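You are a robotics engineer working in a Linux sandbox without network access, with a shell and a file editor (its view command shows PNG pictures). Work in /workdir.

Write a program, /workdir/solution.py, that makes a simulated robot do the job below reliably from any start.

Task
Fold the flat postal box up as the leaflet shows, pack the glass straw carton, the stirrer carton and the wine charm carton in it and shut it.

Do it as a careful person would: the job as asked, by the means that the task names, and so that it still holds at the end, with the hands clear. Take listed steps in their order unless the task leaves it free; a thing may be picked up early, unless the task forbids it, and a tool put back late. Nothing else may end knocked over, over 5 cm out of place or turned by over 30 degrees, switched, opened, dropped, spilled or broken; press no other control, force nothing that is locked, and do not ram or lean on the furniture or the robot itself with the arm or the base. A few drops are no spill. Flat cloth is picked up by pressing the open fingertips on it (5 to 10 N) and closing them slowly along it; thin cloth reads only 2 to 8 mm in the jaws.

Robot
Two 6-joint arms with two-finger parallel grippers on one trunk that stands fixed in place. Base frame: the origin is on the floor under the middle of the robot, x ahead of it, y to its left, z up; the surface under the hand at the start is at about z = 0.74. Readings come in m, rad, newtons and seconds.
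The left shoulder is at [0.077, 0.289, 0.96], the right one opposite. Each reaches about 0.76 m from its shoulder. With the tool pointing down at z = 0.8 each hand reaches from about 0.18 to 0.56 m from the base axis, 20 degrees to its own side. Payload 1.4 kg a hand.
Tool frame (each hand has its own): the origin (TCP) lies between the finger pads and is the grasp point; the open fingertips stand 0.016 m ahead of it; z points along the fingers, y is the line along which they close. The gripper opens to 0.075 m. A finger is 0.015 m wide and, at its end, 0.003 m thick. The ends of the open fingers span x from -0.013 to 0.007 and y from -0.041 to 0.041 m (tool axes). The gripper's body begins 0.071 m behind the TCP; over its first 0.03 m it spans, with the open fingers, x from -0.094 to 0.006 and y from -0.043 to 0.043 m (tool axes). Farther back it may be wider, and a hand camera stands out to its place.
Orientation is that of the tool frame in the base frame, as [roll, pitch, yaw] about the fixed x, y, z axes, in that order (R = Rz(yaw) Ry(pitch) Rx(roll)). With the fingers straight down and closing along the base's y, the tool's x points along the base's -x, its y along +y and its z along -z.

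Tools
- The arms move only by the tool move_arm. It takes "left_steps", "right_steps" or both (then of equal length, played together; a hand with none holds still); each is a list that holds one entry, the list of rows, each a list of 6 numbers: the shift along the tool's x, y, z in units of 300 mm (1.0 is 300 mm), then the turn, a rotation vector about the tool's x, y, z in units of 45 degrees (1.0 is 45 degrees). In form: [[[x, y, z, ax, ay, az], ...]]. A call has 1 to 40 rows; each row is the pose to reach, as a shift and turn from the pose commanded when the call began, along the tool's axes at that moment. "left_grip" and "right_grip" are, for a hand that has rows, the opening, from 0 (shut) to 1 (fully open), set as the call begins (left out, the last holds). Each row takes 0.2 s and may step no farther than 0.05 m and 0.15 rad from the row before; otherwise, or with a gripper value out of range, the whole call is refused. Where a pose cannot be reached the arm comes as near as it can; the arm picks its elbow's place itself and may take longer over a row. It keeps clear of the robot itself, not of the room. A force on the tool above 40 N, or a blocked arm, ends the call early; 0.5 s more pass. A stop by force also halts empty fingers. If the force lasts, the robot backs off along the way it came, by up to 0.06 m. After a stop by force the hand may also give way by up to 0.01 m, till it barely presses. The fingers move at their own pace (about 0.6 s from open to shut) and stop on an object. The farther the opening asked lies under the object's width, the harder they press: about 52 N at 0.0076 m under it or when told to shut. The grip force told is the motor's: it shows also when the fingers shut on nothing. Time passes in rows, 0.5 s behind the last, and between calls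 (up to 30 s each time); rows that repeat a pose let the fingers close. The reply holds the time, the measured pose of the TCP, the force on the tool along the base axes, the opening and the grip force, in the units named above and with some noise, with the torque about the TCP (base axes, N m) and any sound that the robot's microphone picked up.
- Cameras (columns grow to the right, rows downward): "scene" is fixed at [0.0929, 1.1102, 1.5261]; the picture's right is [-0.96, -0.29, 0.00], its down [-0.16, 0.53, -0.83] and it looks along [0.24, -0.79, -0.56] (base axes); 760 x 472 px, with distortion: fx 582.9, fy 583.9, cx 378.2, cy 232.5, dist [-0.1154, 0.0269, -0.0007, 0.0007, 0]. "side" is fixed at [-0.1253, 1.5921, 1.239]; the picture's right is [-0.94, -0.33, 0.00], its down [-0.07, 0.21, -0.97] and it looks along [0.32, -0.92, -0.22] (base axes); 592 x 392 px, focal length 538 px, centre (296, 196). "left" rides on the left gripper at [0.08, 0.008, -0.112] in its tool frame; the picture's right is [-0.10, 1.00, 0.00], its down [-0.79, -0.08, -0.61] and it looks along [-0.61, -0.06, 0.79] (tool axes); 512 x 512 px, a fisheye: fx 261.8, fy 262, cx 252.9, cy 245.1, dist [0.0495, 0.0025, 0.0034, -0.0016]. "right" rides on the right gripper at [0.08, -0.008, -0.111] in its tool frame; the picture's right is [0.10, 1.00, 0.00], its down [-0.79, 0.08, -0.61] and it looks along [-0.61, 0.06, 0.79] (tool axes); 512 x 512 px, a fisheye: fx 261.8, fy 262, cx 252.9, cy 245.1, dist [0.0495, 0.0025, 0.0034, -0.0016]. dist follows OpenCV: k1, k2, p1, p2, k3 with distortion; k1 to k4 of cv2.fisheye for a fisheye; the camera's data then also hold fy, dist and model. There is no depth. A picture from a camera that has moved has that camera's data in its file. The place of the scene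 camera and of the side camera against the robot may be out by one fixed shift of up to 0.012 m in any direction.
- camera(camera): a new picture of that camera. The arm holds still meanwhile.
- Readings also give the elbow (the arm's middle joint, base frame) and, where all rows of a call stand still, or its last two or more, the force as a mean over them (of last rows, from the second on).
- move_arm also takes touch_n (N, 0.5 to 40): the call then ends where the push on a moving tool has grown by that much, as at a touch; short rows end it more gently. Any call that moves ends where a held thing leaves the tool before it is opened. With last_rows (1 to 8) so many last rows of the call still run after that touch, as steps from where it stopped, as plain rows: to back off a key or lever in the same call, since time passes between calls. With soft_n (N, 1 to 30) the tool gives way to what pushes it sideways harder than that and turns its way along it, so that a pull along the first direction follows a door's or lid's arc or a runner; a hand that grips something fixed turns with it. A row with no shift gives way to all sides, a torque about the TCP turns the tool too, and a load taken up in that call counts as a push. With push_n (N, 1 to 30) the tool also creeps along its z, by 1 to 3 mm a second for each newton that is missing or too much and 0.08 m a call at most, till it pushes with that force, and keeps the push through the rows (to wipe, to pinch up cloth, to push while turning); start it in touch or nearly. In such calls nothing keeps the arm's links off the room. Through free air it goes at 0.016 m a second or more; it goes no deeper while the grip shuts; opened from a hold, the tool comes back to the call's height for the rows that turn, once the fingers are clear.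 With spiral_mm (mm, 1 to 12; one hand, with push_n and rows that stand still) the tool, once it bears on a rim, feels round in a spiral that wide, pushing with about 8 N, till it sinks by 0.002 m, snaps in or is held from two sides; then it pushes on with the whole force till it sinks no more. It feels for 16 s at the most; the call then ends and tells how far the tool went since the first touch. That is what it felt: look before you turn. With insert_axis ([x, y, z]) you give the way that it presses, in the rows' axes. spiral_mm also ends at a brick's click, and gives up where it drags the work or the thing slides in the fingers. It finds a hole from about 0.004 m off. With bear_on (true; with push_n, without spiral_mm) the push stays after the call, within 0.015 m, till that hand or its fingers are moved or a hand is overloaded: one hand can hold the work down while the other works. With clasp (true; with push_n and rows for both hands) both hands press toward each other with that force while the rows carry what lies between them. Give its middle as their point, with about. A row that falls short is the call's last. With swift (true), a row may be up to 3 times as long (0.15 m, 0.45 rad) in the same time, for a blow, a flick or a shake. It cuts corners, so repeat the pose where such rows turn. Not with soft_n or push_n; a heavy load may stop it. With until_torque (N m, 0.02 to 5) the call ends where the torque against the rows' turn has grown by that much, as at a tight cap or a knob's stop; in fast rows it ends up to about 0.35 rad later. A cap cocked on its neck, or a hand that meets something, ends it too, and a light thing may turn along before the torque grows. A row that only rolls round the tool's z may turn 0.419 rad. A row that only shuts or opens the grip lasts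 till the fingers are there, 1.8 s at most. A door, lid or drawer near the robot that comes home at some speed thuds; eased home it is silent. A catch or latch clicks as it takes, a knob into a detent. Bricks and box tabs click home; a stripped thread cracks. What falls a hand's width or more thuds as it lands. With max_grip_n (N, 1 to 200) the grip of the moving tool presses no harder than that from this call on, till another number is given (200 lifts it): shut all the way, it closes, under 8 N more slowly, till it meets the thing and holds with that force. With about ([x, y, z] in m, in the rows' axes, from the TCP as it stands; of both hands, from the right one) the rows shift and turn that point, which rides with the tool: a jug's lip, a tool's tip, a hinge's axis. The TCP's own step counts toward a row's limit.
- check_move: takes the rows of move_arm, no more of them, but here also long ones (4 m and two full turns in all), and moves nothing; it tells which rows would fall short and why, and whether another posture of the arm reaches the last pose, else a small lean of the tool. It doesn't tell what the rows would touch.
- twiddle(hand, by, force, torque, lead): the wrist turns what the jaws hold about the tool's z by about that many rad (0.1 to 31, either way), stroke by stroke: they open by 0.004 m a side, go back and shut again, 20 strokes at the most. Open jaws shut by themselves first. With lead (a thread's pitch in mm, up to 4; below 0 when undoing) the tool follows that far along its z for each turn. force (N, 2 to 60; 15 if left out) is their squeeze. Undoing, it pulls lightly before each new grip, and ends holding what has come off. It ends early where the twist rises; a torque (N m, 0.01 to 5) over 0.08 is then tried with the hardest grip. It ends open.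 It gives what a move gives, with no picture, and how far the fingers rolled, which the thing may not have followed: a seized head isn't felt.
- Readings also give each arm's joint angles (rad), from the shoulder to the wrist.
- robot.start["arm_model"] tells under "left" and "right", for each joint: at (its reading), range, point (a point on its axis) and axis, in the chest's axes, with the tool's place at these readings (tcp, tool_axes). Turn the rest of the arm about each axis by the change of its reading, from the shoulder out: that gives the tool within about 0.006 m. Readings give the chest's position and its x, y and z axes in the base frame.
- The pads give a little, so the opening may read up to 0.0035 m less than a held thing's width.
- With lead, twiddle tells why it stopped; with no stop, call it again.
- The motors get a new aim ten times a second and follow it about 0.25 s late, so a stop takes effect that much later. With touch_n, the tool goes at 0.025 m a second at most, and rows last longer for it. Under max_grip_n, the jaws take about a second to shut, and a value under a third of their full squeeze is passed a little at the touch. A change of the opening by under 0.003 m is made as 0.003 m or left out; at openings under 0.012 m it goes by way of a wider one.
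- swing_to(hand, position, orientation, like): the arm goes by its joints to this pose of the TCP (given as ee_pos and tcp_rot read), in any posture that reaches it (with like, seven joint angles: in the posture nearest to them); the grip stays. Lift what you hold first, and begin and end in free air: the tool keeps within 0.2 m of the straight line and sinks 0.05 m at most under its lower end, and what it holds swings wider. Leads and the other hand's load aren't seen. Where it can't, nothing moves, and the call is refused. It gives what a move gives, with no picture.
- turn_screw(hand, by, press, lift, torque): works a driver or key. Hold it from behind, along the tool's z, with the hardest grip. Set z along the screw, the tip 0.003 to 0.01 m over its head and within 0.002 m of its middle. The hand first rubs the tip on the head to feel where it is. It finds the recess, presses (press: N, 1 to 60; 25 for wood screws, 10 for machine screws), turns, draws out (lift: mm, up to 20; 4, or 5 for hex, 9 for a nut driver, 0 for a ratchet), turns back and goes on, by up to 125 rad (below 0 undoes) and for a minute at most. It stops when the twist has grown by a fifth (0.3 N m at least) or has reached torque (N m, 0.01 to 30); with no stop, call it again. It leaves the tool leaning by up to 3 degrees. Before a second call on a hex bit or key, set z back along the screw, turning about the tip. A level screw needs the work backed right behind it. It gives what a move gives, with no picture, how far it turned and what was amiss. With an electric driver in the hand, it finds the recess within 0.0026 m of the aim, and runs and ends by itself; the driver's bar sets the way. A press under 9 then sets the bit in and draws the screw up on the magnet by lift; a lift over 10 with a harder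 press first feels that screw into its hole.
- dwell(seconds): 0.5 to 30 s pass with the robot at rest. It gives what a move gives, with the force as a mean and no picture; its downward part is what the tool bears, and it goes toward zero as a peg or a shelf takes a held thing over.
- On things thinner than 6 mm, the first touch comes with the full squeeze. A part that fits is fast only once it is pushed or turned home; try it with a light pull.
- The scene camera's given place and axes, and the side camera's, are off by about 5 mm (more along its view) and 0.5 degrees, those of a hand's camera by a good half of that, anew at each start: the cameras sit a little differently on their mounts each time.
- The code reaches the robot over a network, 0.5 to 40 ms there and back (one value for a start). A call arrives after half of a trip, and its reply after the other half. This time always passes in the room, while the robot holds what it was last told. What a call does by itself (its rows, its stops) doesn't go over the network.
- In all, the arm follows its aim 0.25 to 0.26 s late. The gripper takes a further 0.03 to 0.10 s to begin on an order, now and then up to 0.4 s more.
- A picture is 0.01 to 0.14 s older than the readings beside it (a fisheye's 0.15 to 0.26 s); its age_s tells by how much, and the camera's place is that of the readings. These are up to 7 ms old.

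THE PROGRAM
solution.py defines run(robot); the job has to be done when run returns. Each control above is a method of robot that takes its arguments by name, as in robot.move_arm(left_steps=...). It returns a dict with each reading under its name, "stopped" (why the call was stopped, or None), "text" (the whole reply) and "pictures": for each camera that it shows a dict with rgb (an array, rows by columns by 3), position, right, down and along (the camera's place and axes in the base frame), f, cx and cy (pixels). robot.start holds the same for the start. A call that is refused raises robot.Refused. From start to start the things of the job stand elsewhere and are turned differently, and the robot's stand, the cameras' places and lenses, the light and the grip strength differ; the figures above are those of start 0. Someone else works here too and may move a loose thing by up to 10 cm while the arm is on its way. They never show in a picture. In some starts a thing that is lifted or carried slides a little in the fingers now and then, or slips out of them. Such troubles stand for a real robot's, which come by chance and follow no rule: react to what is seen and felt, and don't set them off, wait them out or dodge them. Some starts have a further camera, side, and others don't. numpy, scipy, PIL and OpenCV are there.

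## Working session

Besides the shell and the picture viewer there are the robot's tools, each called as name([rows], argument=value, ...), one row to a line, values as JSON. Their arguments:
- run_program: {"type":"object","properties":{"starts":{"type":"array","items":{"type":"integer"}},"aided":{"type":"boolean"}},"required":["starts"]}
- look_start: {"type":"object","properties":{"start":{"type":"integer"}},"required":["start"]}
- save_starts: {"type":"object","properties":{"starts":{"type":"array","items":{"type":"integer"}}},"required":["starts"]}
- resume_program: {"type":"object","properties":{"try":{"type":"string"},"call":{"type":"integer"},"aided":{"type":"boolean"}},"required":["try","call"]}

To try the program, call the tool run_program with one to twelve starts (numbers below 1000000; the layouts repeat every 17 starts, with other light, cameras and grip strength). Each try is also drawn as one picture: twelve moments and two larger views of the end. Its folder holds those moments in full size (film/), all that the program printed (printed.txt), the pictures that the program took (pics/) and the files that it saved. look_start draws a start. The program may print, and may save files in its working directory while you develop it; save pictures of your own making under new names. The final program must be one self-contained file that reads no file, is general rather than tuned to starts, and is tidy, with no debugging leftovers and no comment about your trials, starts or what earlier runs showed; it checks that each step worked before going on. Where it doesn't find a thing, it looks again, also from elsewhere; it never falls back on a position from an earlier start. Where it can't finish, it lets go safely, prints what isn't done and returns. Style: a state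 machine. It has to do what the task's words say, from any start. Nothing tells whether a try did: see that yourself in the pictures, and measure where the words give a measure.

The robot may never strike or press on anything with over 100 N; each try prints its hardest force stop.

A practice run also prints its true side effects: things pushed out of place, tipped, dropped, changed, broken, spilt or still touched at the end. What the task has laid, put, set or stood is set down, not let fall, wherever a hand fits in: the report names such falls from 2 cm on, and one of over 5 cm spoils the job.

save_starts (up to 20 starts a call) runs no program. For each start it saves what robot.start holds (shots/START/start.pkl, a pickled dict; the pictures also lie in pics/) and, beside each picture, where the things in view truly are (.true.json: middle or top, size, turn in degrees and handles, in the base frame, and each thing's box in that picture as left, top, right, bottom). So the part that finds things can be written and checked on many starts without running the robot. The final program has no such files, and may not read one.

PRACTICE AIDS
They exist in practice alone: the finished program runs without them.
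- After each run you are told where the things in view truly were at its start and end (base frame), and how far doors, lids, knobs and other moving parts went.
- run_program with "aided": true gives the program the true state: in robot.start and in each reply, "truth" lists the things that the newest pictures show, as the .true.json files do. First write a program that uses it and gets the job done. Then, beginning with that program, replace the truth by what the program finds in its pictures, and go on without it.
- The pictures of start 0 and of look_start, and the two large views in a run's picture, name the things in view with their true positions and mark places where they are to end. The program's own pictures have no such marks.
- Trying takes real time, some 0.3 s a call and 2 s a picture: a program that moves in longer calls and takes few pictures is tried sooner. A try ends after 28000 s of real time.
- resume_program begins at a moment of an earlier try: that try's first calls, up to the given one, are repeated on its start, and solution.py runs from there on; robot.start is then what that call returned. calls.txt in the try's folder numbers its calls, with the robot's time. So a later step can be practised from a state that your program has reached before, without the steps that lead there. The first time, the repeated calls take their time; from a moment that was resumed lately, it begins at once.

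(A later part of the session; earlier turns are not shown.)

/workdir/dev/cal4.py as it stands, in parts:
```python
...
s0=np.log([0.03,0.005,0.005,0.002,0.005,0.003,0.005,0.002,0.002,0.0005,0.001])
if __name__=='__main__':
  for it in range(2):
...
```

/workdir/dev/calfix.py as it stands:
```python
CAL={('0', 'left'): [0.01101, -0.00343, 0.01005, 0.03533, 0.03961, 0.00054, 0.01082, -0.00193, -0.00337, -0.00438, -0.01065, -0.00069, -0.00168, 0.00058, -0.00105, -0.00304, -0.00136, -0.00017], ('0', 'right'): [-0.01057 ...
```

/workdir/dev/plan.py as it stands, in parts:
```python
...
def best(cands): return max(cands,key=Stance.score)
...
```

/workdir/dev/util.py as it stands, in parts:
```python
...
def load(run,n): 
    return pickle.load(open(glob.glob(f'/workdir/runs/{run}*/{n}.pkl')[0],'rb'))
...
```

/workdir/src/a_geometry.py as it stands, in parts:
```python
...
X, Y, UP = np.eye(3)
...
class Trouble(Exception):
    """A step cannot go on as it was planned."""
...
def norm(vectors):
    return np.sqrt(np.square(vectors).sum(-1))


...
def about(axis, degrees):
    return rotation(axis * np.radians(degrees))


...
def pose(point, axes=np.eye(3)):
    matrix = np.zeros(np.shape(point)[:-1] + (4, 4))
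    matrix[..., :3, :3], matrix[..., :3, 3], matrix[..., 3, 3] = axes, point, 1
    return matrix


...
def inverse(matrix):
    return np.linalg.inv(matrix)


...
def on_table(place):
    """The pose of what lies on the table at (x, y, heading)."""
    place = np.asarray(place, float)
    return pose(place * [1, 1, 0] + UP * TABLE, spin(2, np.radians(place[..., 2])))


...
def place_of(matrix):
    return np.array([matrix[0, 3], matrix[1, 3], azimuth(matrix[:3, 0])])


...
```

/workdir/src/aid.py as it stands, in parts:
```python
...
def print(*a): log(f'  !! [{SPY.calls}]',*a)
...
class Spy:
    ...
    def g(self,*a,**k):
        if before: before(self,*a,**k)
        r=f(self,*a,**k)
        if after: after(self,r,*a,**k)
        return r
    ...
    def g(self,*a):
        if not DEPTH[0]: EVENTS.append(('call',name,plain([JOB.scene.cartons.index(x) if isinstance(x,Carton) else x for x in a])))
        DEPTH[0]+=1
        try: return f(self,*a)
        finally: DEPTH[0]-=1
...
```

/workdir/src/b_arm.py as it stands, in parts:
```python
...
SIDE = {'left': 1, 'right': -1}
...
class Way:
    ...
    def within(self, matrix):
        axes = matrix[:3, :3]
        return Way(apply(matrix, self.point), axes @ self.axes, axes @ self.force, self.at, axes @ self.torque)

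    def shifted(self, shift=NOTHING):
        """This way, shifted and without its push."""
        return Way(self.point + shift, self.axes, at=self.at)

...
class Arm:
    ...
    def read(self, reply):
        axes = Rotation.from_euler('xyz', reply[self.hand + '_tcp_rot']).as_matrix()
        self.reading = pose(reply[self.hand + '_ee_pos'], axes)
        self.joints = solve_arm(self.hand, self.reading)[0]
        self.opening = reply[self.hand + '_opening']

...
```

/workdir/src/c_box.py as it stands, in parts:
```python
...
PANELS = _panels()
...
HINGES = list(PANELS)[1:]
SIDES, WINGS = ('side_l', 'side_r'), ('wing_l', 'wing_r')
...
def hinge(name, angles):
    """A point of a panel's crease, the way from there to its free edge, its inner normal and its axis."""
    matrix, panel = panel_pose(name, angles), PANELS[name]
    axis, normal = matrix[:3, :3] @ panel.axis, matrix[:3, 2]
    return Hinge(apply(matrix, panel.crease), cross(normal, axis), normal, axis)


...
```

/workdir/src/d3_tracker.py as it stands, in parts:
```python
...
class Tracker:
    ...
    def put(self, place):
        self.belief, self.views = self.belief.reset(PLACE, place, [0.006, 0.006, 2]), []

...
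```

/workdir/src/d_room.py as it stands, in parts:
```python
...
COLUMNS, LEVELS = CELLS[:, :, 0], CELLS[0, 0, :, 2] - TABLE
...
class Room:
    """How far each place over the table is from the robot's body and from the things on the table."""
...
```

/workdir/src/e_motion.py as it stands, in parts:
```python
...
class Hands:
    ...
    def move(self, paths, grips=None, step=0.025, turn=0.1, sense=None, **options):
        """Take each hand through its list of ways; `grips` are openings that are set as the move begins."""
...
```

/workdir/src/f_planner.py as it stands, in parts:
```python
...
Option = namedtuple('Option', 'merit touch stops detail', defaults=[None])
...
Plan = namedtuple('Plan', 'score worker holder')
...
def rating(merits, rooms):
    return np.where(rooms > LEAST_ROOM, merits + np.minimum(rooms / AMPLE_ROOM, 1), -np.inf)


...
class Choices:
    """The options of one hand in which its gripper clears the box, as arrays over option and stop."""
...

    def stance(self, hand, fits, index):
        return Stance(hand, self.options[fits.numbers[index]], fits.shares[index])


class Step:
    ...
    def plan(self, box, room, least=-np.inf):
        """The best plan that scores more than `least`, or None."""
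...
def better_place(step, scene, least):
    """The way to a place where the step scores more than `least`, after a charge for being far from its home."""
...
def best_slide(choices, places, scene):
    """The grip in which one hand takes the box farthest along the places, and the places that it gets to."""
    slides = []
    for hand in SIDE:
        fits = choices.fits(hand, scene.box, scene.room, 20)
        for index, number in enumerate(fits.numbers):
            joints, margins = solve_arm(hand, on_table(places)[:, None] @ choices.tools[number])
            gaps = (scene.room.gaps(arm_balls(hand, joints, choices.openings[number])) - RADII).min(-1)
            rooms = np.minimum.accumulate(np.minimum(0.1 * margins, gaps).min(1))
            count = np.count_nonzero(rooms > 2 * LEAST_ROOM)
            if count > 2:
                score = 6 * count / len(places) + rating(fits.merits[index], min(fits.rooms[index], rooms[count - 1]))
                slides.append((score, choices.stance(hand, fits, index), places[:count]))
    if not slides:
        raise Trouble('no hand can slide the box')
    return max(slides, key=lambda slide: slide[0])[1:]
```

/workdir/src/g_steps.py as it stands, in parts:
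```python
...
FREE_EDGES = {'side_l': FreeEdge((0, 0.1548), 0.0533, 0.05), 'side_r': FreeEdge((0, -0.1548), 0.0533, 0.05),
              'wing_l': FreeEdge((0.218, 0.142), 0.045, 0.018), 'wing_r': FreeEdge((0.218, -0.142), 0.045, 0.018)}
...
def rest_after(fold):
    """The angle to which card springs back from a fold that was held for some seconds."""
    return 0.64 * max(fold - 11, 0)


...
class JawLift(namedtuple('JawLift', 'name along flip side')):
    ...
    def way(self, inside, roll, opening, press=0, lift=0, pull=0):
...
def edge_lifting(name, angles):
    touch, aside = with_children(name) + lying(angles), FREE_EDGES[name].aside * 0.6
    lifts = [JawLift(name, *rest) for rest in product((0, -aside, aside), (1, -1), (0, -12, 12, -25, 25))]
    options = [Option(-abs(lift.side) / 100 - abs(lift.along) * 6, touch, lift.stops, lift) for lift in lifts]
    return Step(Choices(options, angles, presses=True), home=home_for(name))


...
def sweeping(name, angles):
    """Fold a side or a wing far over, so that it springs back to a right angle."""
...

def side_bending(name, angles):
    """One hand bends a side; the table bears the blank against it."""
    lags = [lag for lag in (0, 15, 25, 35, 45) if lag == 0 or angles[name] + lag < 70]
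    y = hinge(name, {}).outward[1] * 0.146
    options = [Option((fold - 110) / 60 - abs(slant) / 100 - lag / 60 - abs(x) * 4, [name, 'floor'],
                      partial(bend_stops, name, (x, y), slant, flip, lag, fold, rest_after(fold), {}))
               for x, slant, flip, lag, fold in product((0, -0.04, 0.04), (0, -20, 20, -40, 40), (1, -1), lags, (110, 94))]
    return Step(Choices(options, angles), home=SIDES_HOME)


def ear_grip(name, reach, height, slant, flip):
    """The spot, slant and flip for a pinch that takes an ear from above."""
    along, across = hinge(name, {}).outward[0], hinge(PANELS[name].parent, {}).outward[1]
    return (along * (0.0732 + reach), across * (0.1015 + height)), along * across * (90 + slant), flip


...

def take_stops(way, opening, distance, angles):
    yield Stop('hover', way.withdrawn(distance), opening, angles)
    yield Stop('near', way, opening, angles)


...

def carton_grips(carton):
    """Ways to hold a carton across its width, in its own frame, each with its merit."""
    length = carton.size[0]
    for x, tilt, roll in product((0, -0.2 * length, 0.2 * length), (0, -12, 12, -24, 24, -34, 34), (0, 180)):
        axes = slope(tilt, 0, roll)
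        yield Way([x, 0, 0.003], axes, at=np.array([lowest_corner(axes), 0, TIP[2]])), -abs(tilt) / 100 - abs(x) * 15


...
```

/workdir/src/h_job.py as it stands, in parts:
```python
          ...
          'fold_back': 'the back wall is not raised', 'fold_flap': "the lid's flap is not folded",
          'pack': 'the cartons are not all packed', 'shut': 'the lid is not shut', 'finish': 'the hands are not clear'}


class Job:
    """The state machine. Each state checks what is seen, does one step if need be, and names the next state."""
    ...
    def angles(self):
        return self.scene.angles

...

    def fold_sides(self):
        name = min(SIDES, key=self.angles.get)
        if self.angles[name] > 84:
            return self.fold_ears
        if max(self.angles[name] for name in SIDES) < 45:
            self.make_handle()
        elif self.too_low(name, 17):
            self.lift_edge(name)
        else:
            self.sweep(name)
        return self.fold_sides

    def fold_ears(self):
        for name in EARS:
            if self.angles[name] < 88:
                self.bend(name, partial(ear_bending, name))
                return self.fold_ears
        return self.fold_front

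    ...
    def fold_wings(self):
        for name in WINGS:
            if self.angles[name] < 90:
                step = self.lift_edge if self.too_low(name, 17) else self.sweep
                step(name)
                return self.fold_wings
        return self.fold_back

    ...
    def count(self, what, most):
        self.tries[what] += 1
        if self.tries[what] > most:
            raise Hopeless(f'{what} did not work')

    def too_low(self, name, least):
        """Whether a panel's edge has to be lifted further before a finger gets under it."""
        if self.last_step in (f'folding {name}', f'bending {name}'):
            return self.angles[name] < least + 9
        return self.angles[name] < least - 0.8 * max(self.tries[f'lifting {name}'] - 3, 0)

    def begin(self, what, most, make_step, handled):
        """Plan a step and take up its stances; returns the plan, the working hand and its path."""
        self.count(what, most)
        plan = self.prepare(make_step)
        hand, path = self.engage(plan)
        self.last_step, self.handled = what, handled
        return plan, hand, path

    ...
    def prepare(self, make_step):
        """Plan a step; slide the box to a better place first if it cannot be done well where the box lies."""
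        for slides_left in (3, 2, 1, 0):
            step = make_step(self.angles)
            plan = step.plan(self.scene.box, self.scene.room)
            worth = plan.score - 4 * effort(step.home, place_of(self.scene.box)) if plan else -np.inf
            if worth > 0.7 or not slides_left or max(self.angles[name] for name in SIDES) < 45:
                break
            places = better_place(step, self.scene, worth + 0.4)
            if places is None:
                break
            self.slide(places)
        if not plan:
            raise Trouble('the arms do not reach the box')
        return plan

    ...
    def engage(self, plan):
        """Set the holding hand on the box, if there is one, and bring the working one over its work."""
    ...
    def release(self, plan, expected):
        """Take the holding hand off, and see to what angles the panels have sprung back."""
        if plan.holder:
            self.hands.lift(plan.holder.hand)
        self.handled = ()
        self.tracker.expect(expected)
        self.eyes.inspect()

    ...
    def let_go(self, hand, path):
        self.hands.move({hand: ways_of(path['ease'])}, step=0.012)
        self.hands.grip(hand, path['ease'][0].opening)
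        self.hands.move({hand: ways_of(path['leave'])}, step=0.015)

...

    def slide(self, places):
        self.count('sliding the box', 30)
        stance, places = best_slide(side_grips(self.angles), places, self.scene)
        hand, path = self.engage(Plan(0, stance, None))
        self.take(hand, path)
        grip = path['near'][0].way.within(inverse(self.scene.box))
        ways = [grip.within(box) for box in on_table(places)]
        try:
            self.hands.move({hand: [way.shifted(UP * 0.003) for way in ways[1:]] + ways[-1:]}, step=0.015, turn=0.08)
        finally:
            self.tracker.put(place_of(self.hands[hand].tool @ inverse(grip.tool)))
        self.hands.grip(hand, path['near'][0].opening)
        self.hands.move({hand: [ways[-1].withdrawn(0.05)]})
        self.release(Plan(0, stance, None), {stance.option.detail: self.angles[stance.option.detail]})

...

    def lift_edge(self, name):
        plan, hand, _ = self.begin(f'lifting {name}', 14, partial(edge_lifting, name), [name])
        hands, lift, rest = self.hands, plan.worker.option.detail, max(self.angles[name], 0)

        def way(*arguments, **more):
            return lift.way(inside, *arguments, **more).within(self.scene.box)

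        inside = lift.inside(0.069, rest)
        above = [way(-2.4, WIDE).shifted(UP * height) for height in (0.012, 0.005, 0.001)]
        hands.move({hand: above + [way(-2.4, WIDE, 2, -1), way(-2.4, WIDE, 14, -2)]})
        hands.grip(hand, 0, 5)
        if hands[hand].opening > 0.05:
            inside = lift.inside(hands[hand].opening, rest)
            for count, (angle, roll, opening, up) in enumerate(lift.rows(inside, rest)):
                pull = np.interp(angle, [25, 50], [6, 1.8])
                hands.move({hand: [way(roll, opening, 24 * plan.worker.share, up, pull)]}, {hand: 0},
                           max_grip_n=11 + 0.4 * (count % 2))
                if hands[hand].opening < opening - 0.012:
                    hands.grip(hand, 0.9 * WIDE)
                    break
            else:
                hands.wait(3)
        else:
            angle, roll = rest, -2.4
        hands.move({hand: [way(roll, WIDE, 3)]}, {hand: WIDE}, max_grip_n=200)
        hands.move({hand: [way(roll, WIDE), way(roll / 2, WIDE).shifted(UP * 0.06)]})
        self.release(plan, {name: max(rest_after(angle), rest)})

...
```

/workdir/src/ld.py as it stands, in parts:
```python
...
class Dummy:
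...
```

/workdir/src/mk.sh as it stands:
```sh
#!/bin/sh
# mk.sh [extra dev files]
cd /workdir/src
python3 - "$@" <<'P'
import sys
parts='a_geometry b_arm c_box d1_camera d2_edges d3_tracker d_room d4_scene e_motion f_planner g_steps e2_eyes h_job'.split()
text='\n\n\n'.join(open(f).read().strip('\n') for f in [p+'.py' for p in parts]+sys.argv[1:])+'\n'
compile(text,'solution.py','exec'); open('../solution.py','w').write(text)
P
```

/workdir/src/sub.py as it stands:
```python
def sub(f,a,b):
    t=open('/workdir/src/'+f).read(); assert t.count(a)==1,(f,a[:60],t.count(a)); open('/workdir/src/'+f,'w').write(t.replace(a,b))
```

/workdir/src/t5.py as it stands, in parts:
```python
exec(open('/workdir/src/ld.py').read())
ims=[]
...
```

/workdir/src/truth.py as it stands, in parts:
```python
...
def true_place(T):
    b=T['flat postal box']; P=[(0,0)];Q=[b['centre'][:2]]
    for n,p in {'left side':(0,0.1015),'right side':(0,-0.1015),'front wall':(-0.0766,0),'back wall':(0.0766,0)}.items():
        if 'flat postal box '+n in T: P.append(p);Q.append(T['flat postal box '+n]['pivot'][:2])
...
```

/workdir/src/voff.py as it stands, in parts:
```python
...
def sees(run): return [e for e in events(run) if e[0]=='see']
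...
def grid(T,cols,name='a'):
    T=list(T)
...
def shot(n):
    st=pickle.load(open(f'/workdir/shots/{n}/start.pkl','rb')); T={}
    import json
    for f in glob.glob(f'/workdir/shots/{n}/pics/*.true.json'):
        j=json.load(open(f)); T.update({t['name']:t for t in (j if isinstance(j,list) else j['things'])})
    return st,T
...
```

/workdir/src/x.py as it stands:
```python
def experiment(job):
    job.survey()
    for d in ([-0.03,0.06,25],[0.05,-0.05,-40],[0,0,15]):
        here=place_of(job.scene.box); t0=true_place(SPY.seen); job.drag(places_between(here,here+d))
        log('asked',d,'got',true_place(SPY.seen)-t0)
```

```bash
cd /workdir; cat runs/096_start0/log.txt | tail -12
```

```text
   [53] search True l1.1 l1.1 s1.2 r0.7 err 2 4 0.4
    ->  |  |  err 2 4 0.4
asked [-0.03, 0.06, 25] got [-0.014  0.021 -0.315]
[53] t=116 cpu=22 sliding the box
   [62] view 18 left does not fit
   [65] search True l1.1 s1.2 l1.1 r0.7 err 2 4 0.2
    ->  |  |  err 2 4 0.2
asked [0.05, -0.05, -40] got [ 0.009 -0.025  0.81 ]
[65] t=139 cpu=29 sliding the box
    ->  |  | l1.0 l1.0 err 2 5 0.3
asked [0, 0, 15] got [ 0.    -0.     0.136]
end [74] t=163 cpu=29 
```

```bash
cd /workdir/src; mkdir -p ../bak; cp -r ../src ../bak/src_096; python3 - <<'E'
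from sub import sub
def cut(f,a,b,new=''):
    t=open(f).read(); i=t.index(a); j=t.index(b,i); open(f,'w').write(t[:i]+new+t[j:])
cut('g_steps.py','def side_bending(','def ear_grip(')
cut('g_steps.py','def take_stops(','def carton_grips(','''def handle_grips(names, angles):
    """The choices for taking the box by one of these sides or wings; one that is still low is bent up in the jaws."""
    options = []
    for name, k, slant, flip, lag in product(names, (0, -1, 1), (0, -22, 22, -40, 40), (1, -1), (0, 15, 25, 35, 45)):
        edge, (_, outward, _, axis), fold = FREE_EDGES[name], hinge(name, {}), angles[name] + lag
        spot = edge.spot + (axis * edge.aside * 0.7 * k - outward * (0.017 if angles[name] > 45 else 0.009))[:2]
        if lag == 0 or fold < 70:
            stops = partial(bend_stops, name, spot, slant, flip, lag, fold, max(rest_after(fold), angles[name]), {})
            options.append(Option(-abs(slant) / 100 - lag / 60 - abs(k) / 8, [name, PANELS[name].parent], stops, name))
    return Choices(options, angles)


''')
cut('h_job.py','    def slide(self, places):','    def lift_edge(','''    def handles(self):
        """The grips by which the box can be slid as it is folded now, or None."""
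        names = [name for name in SIDES + WINGS * (self.angles['front'] < 9) if self.angles[name] > LIFTED - 3]
        grips = names and handle_grips(names, self.angles)
        return grips if grips and grips.best(self.scene.box, self.scene.room) > -np.inf else None

    def best_handle(self):
        """The panel that is easiest to lift and then to take, where the blank lies."""
        def ease(name):
            box, room, lifted = self.scene.box, self.scene.room, {**self.angles, name: 20}
            lift = edge_lifting(name, self.angles).plan(box, room)
            take = max(handle_grips([name], lifted).best(box, room), -9)
            return (lift.score if lift else -20) + take + min(self.angles[name], 20) / 5 - 3 * (name in WINGS)

        return max(SIDES + WINGS, key=ease)

    def slide(self, stance, places):
        self.count('sliding the box', 30)
        hand, path = self.engage(Plan(0, stance, None))
        self.take(hand, path)
        name, grip = stance.option.detail, path['work'][-1].way.shifted().within(inverse(self.scene.box))
        ways, self.handled = [grip.within(box) for box in on_table(places)], [name]
        try:
            self.hands.move({hand: [way.shifted(UP * 0.003) for way in ways] + ways[-1:]}, step=0.015, turn=0.08)
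        finally:
            self.tracker.put(place_of(self.hands[hand].tool @ inverse(grip.tool)))
        self.let_go(hand, stance.path(self.scene))
        self.release(Plan(0, stance, None), {name: path['leave'][0].angles[name]})

''')
cut('h_job.py','    def fold_sides(self):','    def fold_ears(','''    def fold_sides(self):
        waiting = [name for name in SIDES if self.angles[name] < 84]
        if not waiting:
            return self.fold_ears
        name = max(waiting, key=self.angles.get) if len(waiting) == 1 or self.handles() else self.best_handle()
        step = self.lift_edge if self.too_low(name) or name in WINGS else self.sweep
        step(name)
        return self.fold_sides

''')
sub('h_job.py',"self.too_low(name, 17) else","self.too_low(name) else")
cut('h_job.py','    def too_low(','    def begin(','''    def too_low(self, name):
        """Whether a panel's edge has to be lifted further before a finger gets under it."""
        if self.last_step == f'folding {name}':
            return self.angles[name] < LIFTED + 9
        return self.angles[name] < LIFTED - 0.8 * max(self.tries[f'lifting {name}'] - 3, 0)

''')
sub('h_job.py',"""            if worth > 0.7 or not slides_left or max(self.angles[name] for name in SIDES) < 45:
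                break
            places = better_place(step, self.scene, worth + 0.4)
            if places is None:
                break
            self.slide(places)
""","""            grips = worth < 0.7 and slides_left and self.handles()
            places = better_place(step, self.scene, worth + 0.4) if grips else None
            slide = None if places is None else best_slide(grips, places, self.scene)
            if not slide:
                break
            self.slide(*slide)
""")
sub('h_job.py',"""'finish': 'the hands are not clear'}
""","""'finish': 'the hands are not clear'}
LIFTED = 17.5       # from this angle on, a fingertip gets under the edge of a side or a wing
""")
sub('f_planner.py',"""    if not slides:
        raise Trouble('no hand can slide the box')
    return max(slides, key=lambda slide: slide[0])[1:]
""","""    return max(slides, key=lambda slide: slide[0])[1:] if slides else None
""")
sub('f_planner.py',"""    def stance(self, hand, fits, index):""","""    def best(self, box, room):
        \"\"\"The best rating that either hand gets with the box at that pose.\"\"\"
        fits = [self.fits(hand, box, room, 20) for hand in SIDE]
        return max(rating(fit.merits, fit.rooms).max(initial=-np.inf) for fit in fits)

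    def stance(self, hand, fits, index):""")
E
cat > t6.py <<'E'
exec(open('/workdir/src/ld.py').read())
import json
def shot(n):
    T={}
    for f in glob.glob(f'/workdir/shots/{n}/pics/*.true.json'):
        j=json.load(open(f)); T.update({t['name']:t for t in (j if isinstance(j,list) else j['things'])})
    return T
def layout(n):
    T=shot(n); job=Job(Dummy(0)); s=job.scene; C=[T[c.name] for c in s.cartons if c.name in T]
    mid=np.mean([t['centre'] for t in C],0); loc=(COLUMNS-mid)@about(UP,C[len(C)//2]['yaw'])
    H=((np.abs(loc[...,0])<0.095)&(np.abs(loc[...,1])<0.125))*0.027
    s.furniture=s.room=Room(H,(0,0.2)); return job,true_place(T)
if __name__=='__main__':
  rng=np.random.default_rng(0); flat=dict.fromkeys(HINGES,0)
  L={n:edge_lifting(n,flat) for n in SIDES+WINGS}; G={n:handle_grips([n],{**flat,n:20}) for n in SIDES+WINGS}
  for n in range(17):
    job,p=layout(n); out=''
    for k in range(24):
        d=rng.normal(size=2); d*=0.1*rng.random()**0.5/norm(d); q=p+np.r_[d,rng.normal()*8]*(k>0); box=on_table(q)
        ok=[bool(L[m].plan(box,job.scene.room)) and G[m].best(box,job.scene.room)>-9 for m in SIDES+WINGS]
        out+='S' if ok[0] and ok[1] else 's' if any(ok[:2]) else 'w' if any(ok) else '.'
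    print(n,p,out)
E
time python3 t6.py
```

```text
0 [ 0.393  0.166 -1.938] SSsSSSSSSSSSSSSSSSSSSSSS
1 [  0.352   0.164 -16.298] SssSssSssSSSSssssssSSsSS
2 [0.449 0.145 0.631] SSSSsSSSSsssSsSSSSSSSSSs
3 [  0.467   0.347 -10.656] SSssSSSsssSSsSsSsSSsSSSs
4 [ 0.425  0.233 25.981] SSSSSsSSsSsSsSsSSSSSSSSS
5 [  0.387   0.286 116.   ] .........s..sss.s.s....s
6 [ 0.415  0.251 46.722] SSsSsSswssSssSssssSSssSw
7 [ 0.462  0.085 25.838] SssSsSSSsSSsSssSSSSSssSS
8 [ 0.482  0.202 66.878] swwswswwswswssswwwwwwss.
9 [ 0.425  0.162 78.991] wwww..ss.wwww.s..ww..s..
10 [ 0.483  0.18  62.588] swwswwssswsswwsswsssssss
11 [  0.409   0.198 131.017] ...s...ssss.sss...ss..ss
12 [ 0.435  0.164 64.869] wwwwssswswwswss.wssswwws
13 [ 0.418  0.089 -1.127] SSSSsSssSSSsSSSSSSSSSsSS
14 [ 0.471  0.21  52.058] swsssssssswsswssssswssss
15 [ 0.403  0.165 -7.393] SSSSSSSSSSSSSSSSSSSSSSSS
16 [ 0.409  0.247 10.858] SSSSSSssssSSSsssSSSSssSs
real	0m9.873s
user	0m9.750s
sys	0m0.236s
```

```bash
cd /workdir/src; cat > t7.py <<'E'
__name__='x'; exec(open('/workdir/src/t6.py').read())
flat=dict.fromkeys(HINGES,0)
L={n:edge_lifting(n,flat) for n in SIDES+WINGS}; G={n:handle_grips([n],{**flat,n:20}) for n in SIDES+WINGS}; S={n:sweeping(n,{**flat,n:20}) for n in SIDES}
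print({n:(len(g.options),Counter(o.stops.args[4] for o in g.options)) for n,g in G.items()})
for n in (5,8,9,10,11,12):
    job,p=layout(n); box=on_table(p); room=Room(job.scene.room.heights,(0,0.155))
    sc=lambda p:'%.1f'%p.score if p else '-'
    print(n,p,[(m,sc(L[m].plan(box,room)),'%.1f'%G[m].best(box,room),sc(S[m].plan(box,room)) if m in S else '') for m in SIDES+WINGS])
E
time python3 t7.py
```

```text
{'side_l': (54, Counter({45: 24, 35: 18, 25: 12})), 'side_r': (54, Counter({45: 24, 35: 18, 25: 12})), 'wing_l': (42, Counter({45: 24, 35: 18})), 'wing_r': (42, Counter({45: 24, 35: 18}))}
5 [  0.387   0.286 116.   ] [('side_l', '2.0', '-inf', '0.9'), ('side_r', '2.0', '-inf', '-0.1'), ('wing_l', '-', '-inf', ''), ('wing_r', '2.0', '-inf', '')]
8 [ 0.482  0.202 66.878] [('side_l', '2.0', '-0.3', '1.7'), ('side_r', '-', '-inf', '-'), ('wing_l', '1.7', '0.2', ''), ('wing_r', '-', '-inf', '')]
9 [ 0.425  0.162 78.991] [('side_l', '2.0', '-inf', '1.4'), ('side_r', '0.6', '-inf', '-'), ('wing_l', '2.0', '-0.6', ''), ('wing_r', '1.4', '-inf', '')]
10 [ 0.483  0.18  62.588] [('side_l', '2.0', '-0.1', '1.8'), ('side_r', '-', '-inf', '-'), ('wing_l', '1.4', '0.2', ''), ('wing_r', '-', '-inf', '')]
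11 [  0.409   0.198 131.017] [('side_l', '2.0', '-inf', '1.9'), ('side_r', '2.0', '-inf', '1.3'), ('wing_l', '-', '-inf', ''), ('wing_r', '2.0', '-inf', '')]
12 [ 0.435  0.164 64.869] [('side_l', '2.0', '-inf', '1.7'), ('side_r', '-', '-inf', '-'), ('wing_l', '2.0', '0.2', ''), ('wing_r', '-', '-inf', '')]
real	0m4.334s
user	0m4.146s
sys	0m0.357s
```

```bash
cd /workdir/src; cat > t7.py <<'E'
__name__='x'; exec(open('/workdir/src/t6.py').read())
flat=dict.fromkeys(HINGES,0); rng=np.random.default_rng(0)
L={n:edge_lifting(n,flat) for n in SIDES+WINGS}; G={n:handle_grips([n],{**flat,n:20}) for n in SIDES+WINGS}; S={n:sweeping(n,{**flat,n:20}) for n in SIDES}
for n in (3,5,6,8,9,10,11,12,14):
    job,p=layout(n); out=''; room=Room(job.scene.room.heights,(0,0.155))
    for k in range(30):
        d=rng.normal(size=2); d*=0.1*rng.random()**0.5/norm(d); q=p+np.r_[d,rng.normal()*8]*(k>0); box=on_table(q)
        can=[m for m in SIDES+WINGS if L[m].plan(box,room)]
        sw=max([pl.score for m in can if m in S for pl in [S[m].plan(box,room)] if pl],default=-9)
        out+='S' if sw>0.7 else 'g' if any(G[m].best(box,room)>-9 for m in can) else 's' if sw>-9 else '.'
    print(n,p,out)
E
time python3 t7.py
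```

```text
3 [  0.467   0.347 -10.656] SSSSSggSgSgSgggSSSSSgSgggSSSSS
5 [  0.387   0.286 116.   ] SSSSSSSSSSSSSSSSS.S.ssSS..sSSS
6 [ 0.415  0.251 46.722] SSSSSSSSSSSSSSSSSSSSSSSSSSSSSS
8 [ 0.482  0.202 66.878] SSSSSSSSSSSSSSSSSSSSSSSSSSSSSS
9 [ 0.425  0.162 78.991] SSsSSs.S.SSsSSS.SSSSS.SSSsS.SS
10 [ 0.483  0.18  62.588] SSSSSSSSSSSSSSSSSSSSSSSSSSSSSS
11 [  0.409   0.198 131.017] SSSSSSSSSSSSSSSSSSSSSSSSSSSSSS
12 [ 0.435  0.164 64.869] SSSSS.SSSSSSSSSSSSSSSSSSSSSSSS
14 [ 0.471  0.21  52.058] SSSSSSSSSSSSSSSSSSSSSSSSSSSSSS
real	0m19.302s
user	0m18.931s
sys	0m0.446s
```

```bash
cd /workdir/src; python3 - <<'E'
from sub import sub
def cut(f,a,b,new=''):
    t=open(f).read(); i=t.index(a); j=t.index(b,i); open(f,'w').write(t[:i]+new+t[j:])
cut('h_job.py','    def handles(self):','    def slide(','''    def handles(self):
        """The grips by which the box can be slid from where it lies, or None."""
        names = [name for name in SIDES if self.angles[name] > LIFTED - 3]
        grips = names and handle_grips(names, self.angles)
        return grips if grips and grips.best(self.scene.box, self.scene.room) > -np.inf else None

    def ease(self, name):
        """How well a side can be lifted where the blank lies, and then be folded or serve as a handle."""
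        box, room, lifted = self.scene.box, self.scene.room, {**self.angles, name: max(self.angles[name], 20)}
        plans = edge_lifting(name, self.angles).plan(box, room), sweeping(name, lifted).plan(box, room)
        lift, sweep = (plan.score if plan else -9 for plan in plans)
        return lift + max(sweep, handle_grips([name], lifted).best(box, room)) + min(self.angles[name], 20) / 5

''')
cut('h_job.py','        name = max(waiting, key=self.angles.get) if','        step(name)','''        name = max(waiting, key=self.ease) if len(waiting) > 1 else waiting[0]
        step = self.lift_edge if self.too_low(name) else self.sweep
''')
sub('g_steps.py',"one of these sides or wings; one","one of these sides; one")
sub('g_steps.py',"[name, PANELS[name].parent], stops, name))","[name, 'floor'], stops, name))")
E
echo "RESUME=('095_start0',884)" > x.py; ./mk.sh truth.py aid.py x.py
```

```text
(no output)
```

resume_program(try="095_start0", call=884, aided=true)

```text
start 0: the program ran to its end; ended at 1697 s after 67 calls; force stops 0; side effects: none; picture: runs/097_start0/film.png
truly, at the start (base frame, m): flat postal box middle [0.393, 0.166, 0.741], turned -92.0 degrees; glass straw carton middle [0.25, -0.158, 0.753], turned 71.0 degrees; flat postal box inside top [0.395, 0.166, 0.743], turned -92.0 degrees; stirrer carton middle [0.319, -0.185, 0.753], turned 68.0 degrees; wine charm carton middle [0.387, -0.213, 0.754], turned 65.0 degrees; white order tray middle [0.319, -0.185, 0.746], turned 68.0 degrees; flat postal box front wall middle [0.29, 0.169, 0.741], turned to -0.0 degrees (shut 90.0, open 0.0); flat postal box wall top middle [0.26, 0.17, 0.741], turned to -0.0 degrees (shut 90.0, open 0.0); flat postal box right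 front ear middle [0.287, 0.041, 0.741], turned to -0.0 degrees (shut 90.0, open 0.0); flat postal box inner wall middle [0.231, 0.171, 0.741], turned to 0.0 degrees (shut 90.0, open 0.0); flat postal box right side middle [0.39, 0.038, 0.741], turned to 0.0 degrees (shut 90.0, open 0.0); flat postal box left front ear middle [0.295, 0.297, 0.741], turned to -0.0 degrees (shut 90.0, open 0.0); flat postal box back wall middle [0.497, 0.162, 0.741], turned to -0.0 degrees (shut 90.0, open 0.0); flat postal box left side middle [0.397, 0.294, 0.741], turned to 0.0 degrees (shut 90.0, open 0.0); flat postal box right back ear middle [0.492, 0.035, 0.741], turned to 0.0 degrees (shut 90.0, open 0.0); flat postal box left back ear middle [0.5, 0.29, 0.741], turned to 0.0 degrees (shut 90.0, open 0.0)
truly, at the end (base frame, m): flat postal box middle [0.388, 0.138, 0.741], turned 2.0 degrees; glass straw carton middle [0.386, 0.141, 0.752], turned 92.0 degrees; flat postal box inside top [0.388, 0.14, 0.743], turned 2.0 degrees; stirrer carton middle [0.44, 0.143, 0.752], turned 90.0 degrees; wine charm carton middle [0.33, 0.137, 0.753], turned 91.0 degrees; flat postal box lid flap middle [0.381, 0.378, 0.859], turned to 79.3 degrees (shut 90.0, open 0.0); flat postal box left lid wing middle [0.29, 0.313, 0.822], turned to 100.1 degrees (shut 90.0, open 0.0); flat postal box lid middle [0.383, 0.323, 0.803], turned to -0.6 degrees (shut 90.0, open 0.0); flat postal box right lid wing middle [0.479, 0.318, 0.822], turned to 93.4 degrees (shut 90.0, open 0.0); white order tray middle [0.319, -0.185, 0.746], turned 68.0 degrees; flat postal box back wall middle [0.385, 0.238, 0.755], turned to 30.1 degrees (shut 90.0, open 0.0); flat postal box left back ear middle [0.313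, 0.207, 0.769], turned to 94.3 degrees (shut 90.0, open 0.0); flat postal box right back ear middle [0.458, 0.21, 0.767], turned to 95.3 degrees (shut 90.0, open 0.0); flat postal box left side middle [0.286, 0.135, 0.768], turned to 89.0 degrees (shut 90.0, open 0.0); flat postal box wall top middle [0.39, 0.064, 0.795], turned to 86.6 degrees (shut 90.0, open 0.0); flat postal box right side middle [0.489, 0.141, 0.768], turned to 91.1 degrees (shut 90.0, open 0.0)
truly, parts that move: flat postal box front wall turns from 90 (shut) to 0 (open) degrees: -0 at the start, -2 to 90.6 on the way, 89.5 at the end; flat postal box wall top turns from 90 (shut) to 0 (open) degrees: -0 at the start, -0.3 to 98.7 on the way, 86.6 at the end; flat postal box right front ear turns from 90 (shut) to 0 (open) degrees: -0 at the start, -77.1 to 161 on the way, 89.6 at the end; flat postal box inner wall turns from 90 (shut) to 0 (open) degrees: 0 at the start, -0.1 to 107.5 on the way, 92.6 at the end; flat postal box right side turns from 90 (shut) to 0 (open) degrees: 0 at the start, 0 to 160.7 on the way, 91.1 at the end; flat postal box left front ear turns from 90 (shut) to 0 (open) degrees: -0 at the start, -71.6 to 160.9 on the way, 89.6 at the end; flat postal box back wall turns from 90 (shut) to 0 (open) degrees: -0 at the start, -1.7 to 73.7 on the way, 30.1 at the end; flat postal box left side turns from 90 (shut) to 0 (open) degrees: 0 at the start, 0 to 159 on the way, 89 at the end
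```

```bash
cd /workdir; cat runs/097_start0/log.txt | cut -c1-250| tail -40
```

```text
[884] t=1590 cpu=1 packing the glass straw carton
   [888] glass s True  err [1. 2. 0.] 1 tilt 0
   grip slid [-2.9  0.8 -2.2] [-0.1  0.3 -0.1]
   [902] glass s True packed err [-0. -0.  1.] -0 tilt 0
[902] t=1623 cpu=2 packing the stirrer carton
   [906] stirrer True  err [1. 3. 0.] 1 tilt 0
   grip slid [-1.4  0.1  9.7] [ -0. -21.  -0.]
   [920] glass s True packed err [-1.  2.  1.] 1 tilt 0
   [920] stirrer True packed err [-1. 10.  1.] -3 tilt 0
[920] t=1657 cpu=3 packing the wine charm carton
   [924] wine ch True  err [2. 5. 0.] 1 tilt 0
   grip slid [-0.6 -0.7 -0.5] [ 0.2  0.5 -0. ]
   [938] glass s True packed err [-1. -2.  1.] -0 tilt 0
   [938] stirrer True  err [ 3. 22.  1.] -1 tilt 0
   [938] wine ch True packed err [1. 1. 1.] 1 tilt 0
[938] t=1684 cpu=4 packing the stirrer carton
  !! [938] In state pack: no hand reaches the stirrer carton.
[938] t=1684 cpu=4 getting over troubles
[941] t=1686 cpu=4 packing the stirrer carton
  !! [941] In state pack: no hand reaches the stirrer carton.
[941] t=1686 cpu=4 getting over troubles
[944] t=1688 cpu=4 packing the stirrer carton
  !! [944] In state pack: no hand reaches the stirrer carton.
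[944] t=1688 cpu=4 getting over troubles
[947] t=1690 cpu=5 packing the stirrer carton
  !! [947] In state pack: no hand reaches the stirrer carton.
[947] t=1690 cpu=5 getting over troubles
[950] t=1692 cpu=5 packing the stirrer carton
  !! [950] In state pack: packing the stirrer carton did not work.
  !! [951] Not done: the cartons are not all packed; the lid is not shut; the hands are not clear.
end [951] t=1697 cpu=5 front=90 top=87 ear_rf=90 inner=93 side_r=91 ear_lf=90 back=30 side_l=89 ear_rb=95 ear_lb=94 wing_l=100 flap=79 wing_r=93
```

```bash
cd /workdir/src; cat > v20.py <<'E'
exec(open('/workdir/src/voff.py').read())
S=sees('097_start0'); print([(i,e[1],e[3]['call'],e[3]['carried']) for i,e in enumerate(S)])
grid([cv2.imdecode(S[i][2]['rgb'],1) for i in (1,4,7,2,5,8)],3)
R=pickle.load(open('/workdir/runs/097_start0/rec.pkl','rb'))
for k in R:
    t=k['cartons'].get('stirrer carton')
    if t and 906<k['call']<920: print(k['call'],t['centre'],t['yaw'],t['tilt'],k['r']['right_opening'],k['r']['right_grasp_force'])
E
python3 v20.py
```

```text
[(0, 'right', 888, False), (1, 'right', 895, True), (2, 'right', 902, False), (3, 'right', 906, False), (4, 'right', 913, True), (5, 'right', 920, False), (6, 'right', 924, False), (7, 'right', 931, True), (8, 'right', 938, False), (9, 'right', 941, False), (10, 'right', 944, False), (11, 'right', 947, False), (12, 'right', 950, False)]
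907 [0.319, -0.185, 0.753] 68.0 0 0.0576 0.0
908 [0.319, -0.185, 0.753] 68.0 0 0.0576 0.1
909 [0.317, -0.184, 0.753] 67.0 0 0.0336 18.4
910 [0.318, -0.184, 0.834] 68.0 0 0.0336 19.3
911 [0.44, 0.145, 0.832] 92.0 0 0.0336 18.4
912 [0.44, 0.145, 0.832] 92.0 0 0.0336 18.0
914 [0.44, 0.137, 0.778] 91.0 21 0.0336 18.5
915 [0.443, 0.14, 0.776] 91.0 22 0.0336 19.3
916 [0.443, 0.145, 0.752] 91.0 0 0.0386 0.1
917 [0.442, 0.144, 0.752] 91.0 0 0.0386 0.0
918 [0.442, 0.144, 0.752] 91.0 0 0.0746 0.0
919 [0.442, 0.144, 0.752] 91.0 0 0.0746 0.0
```

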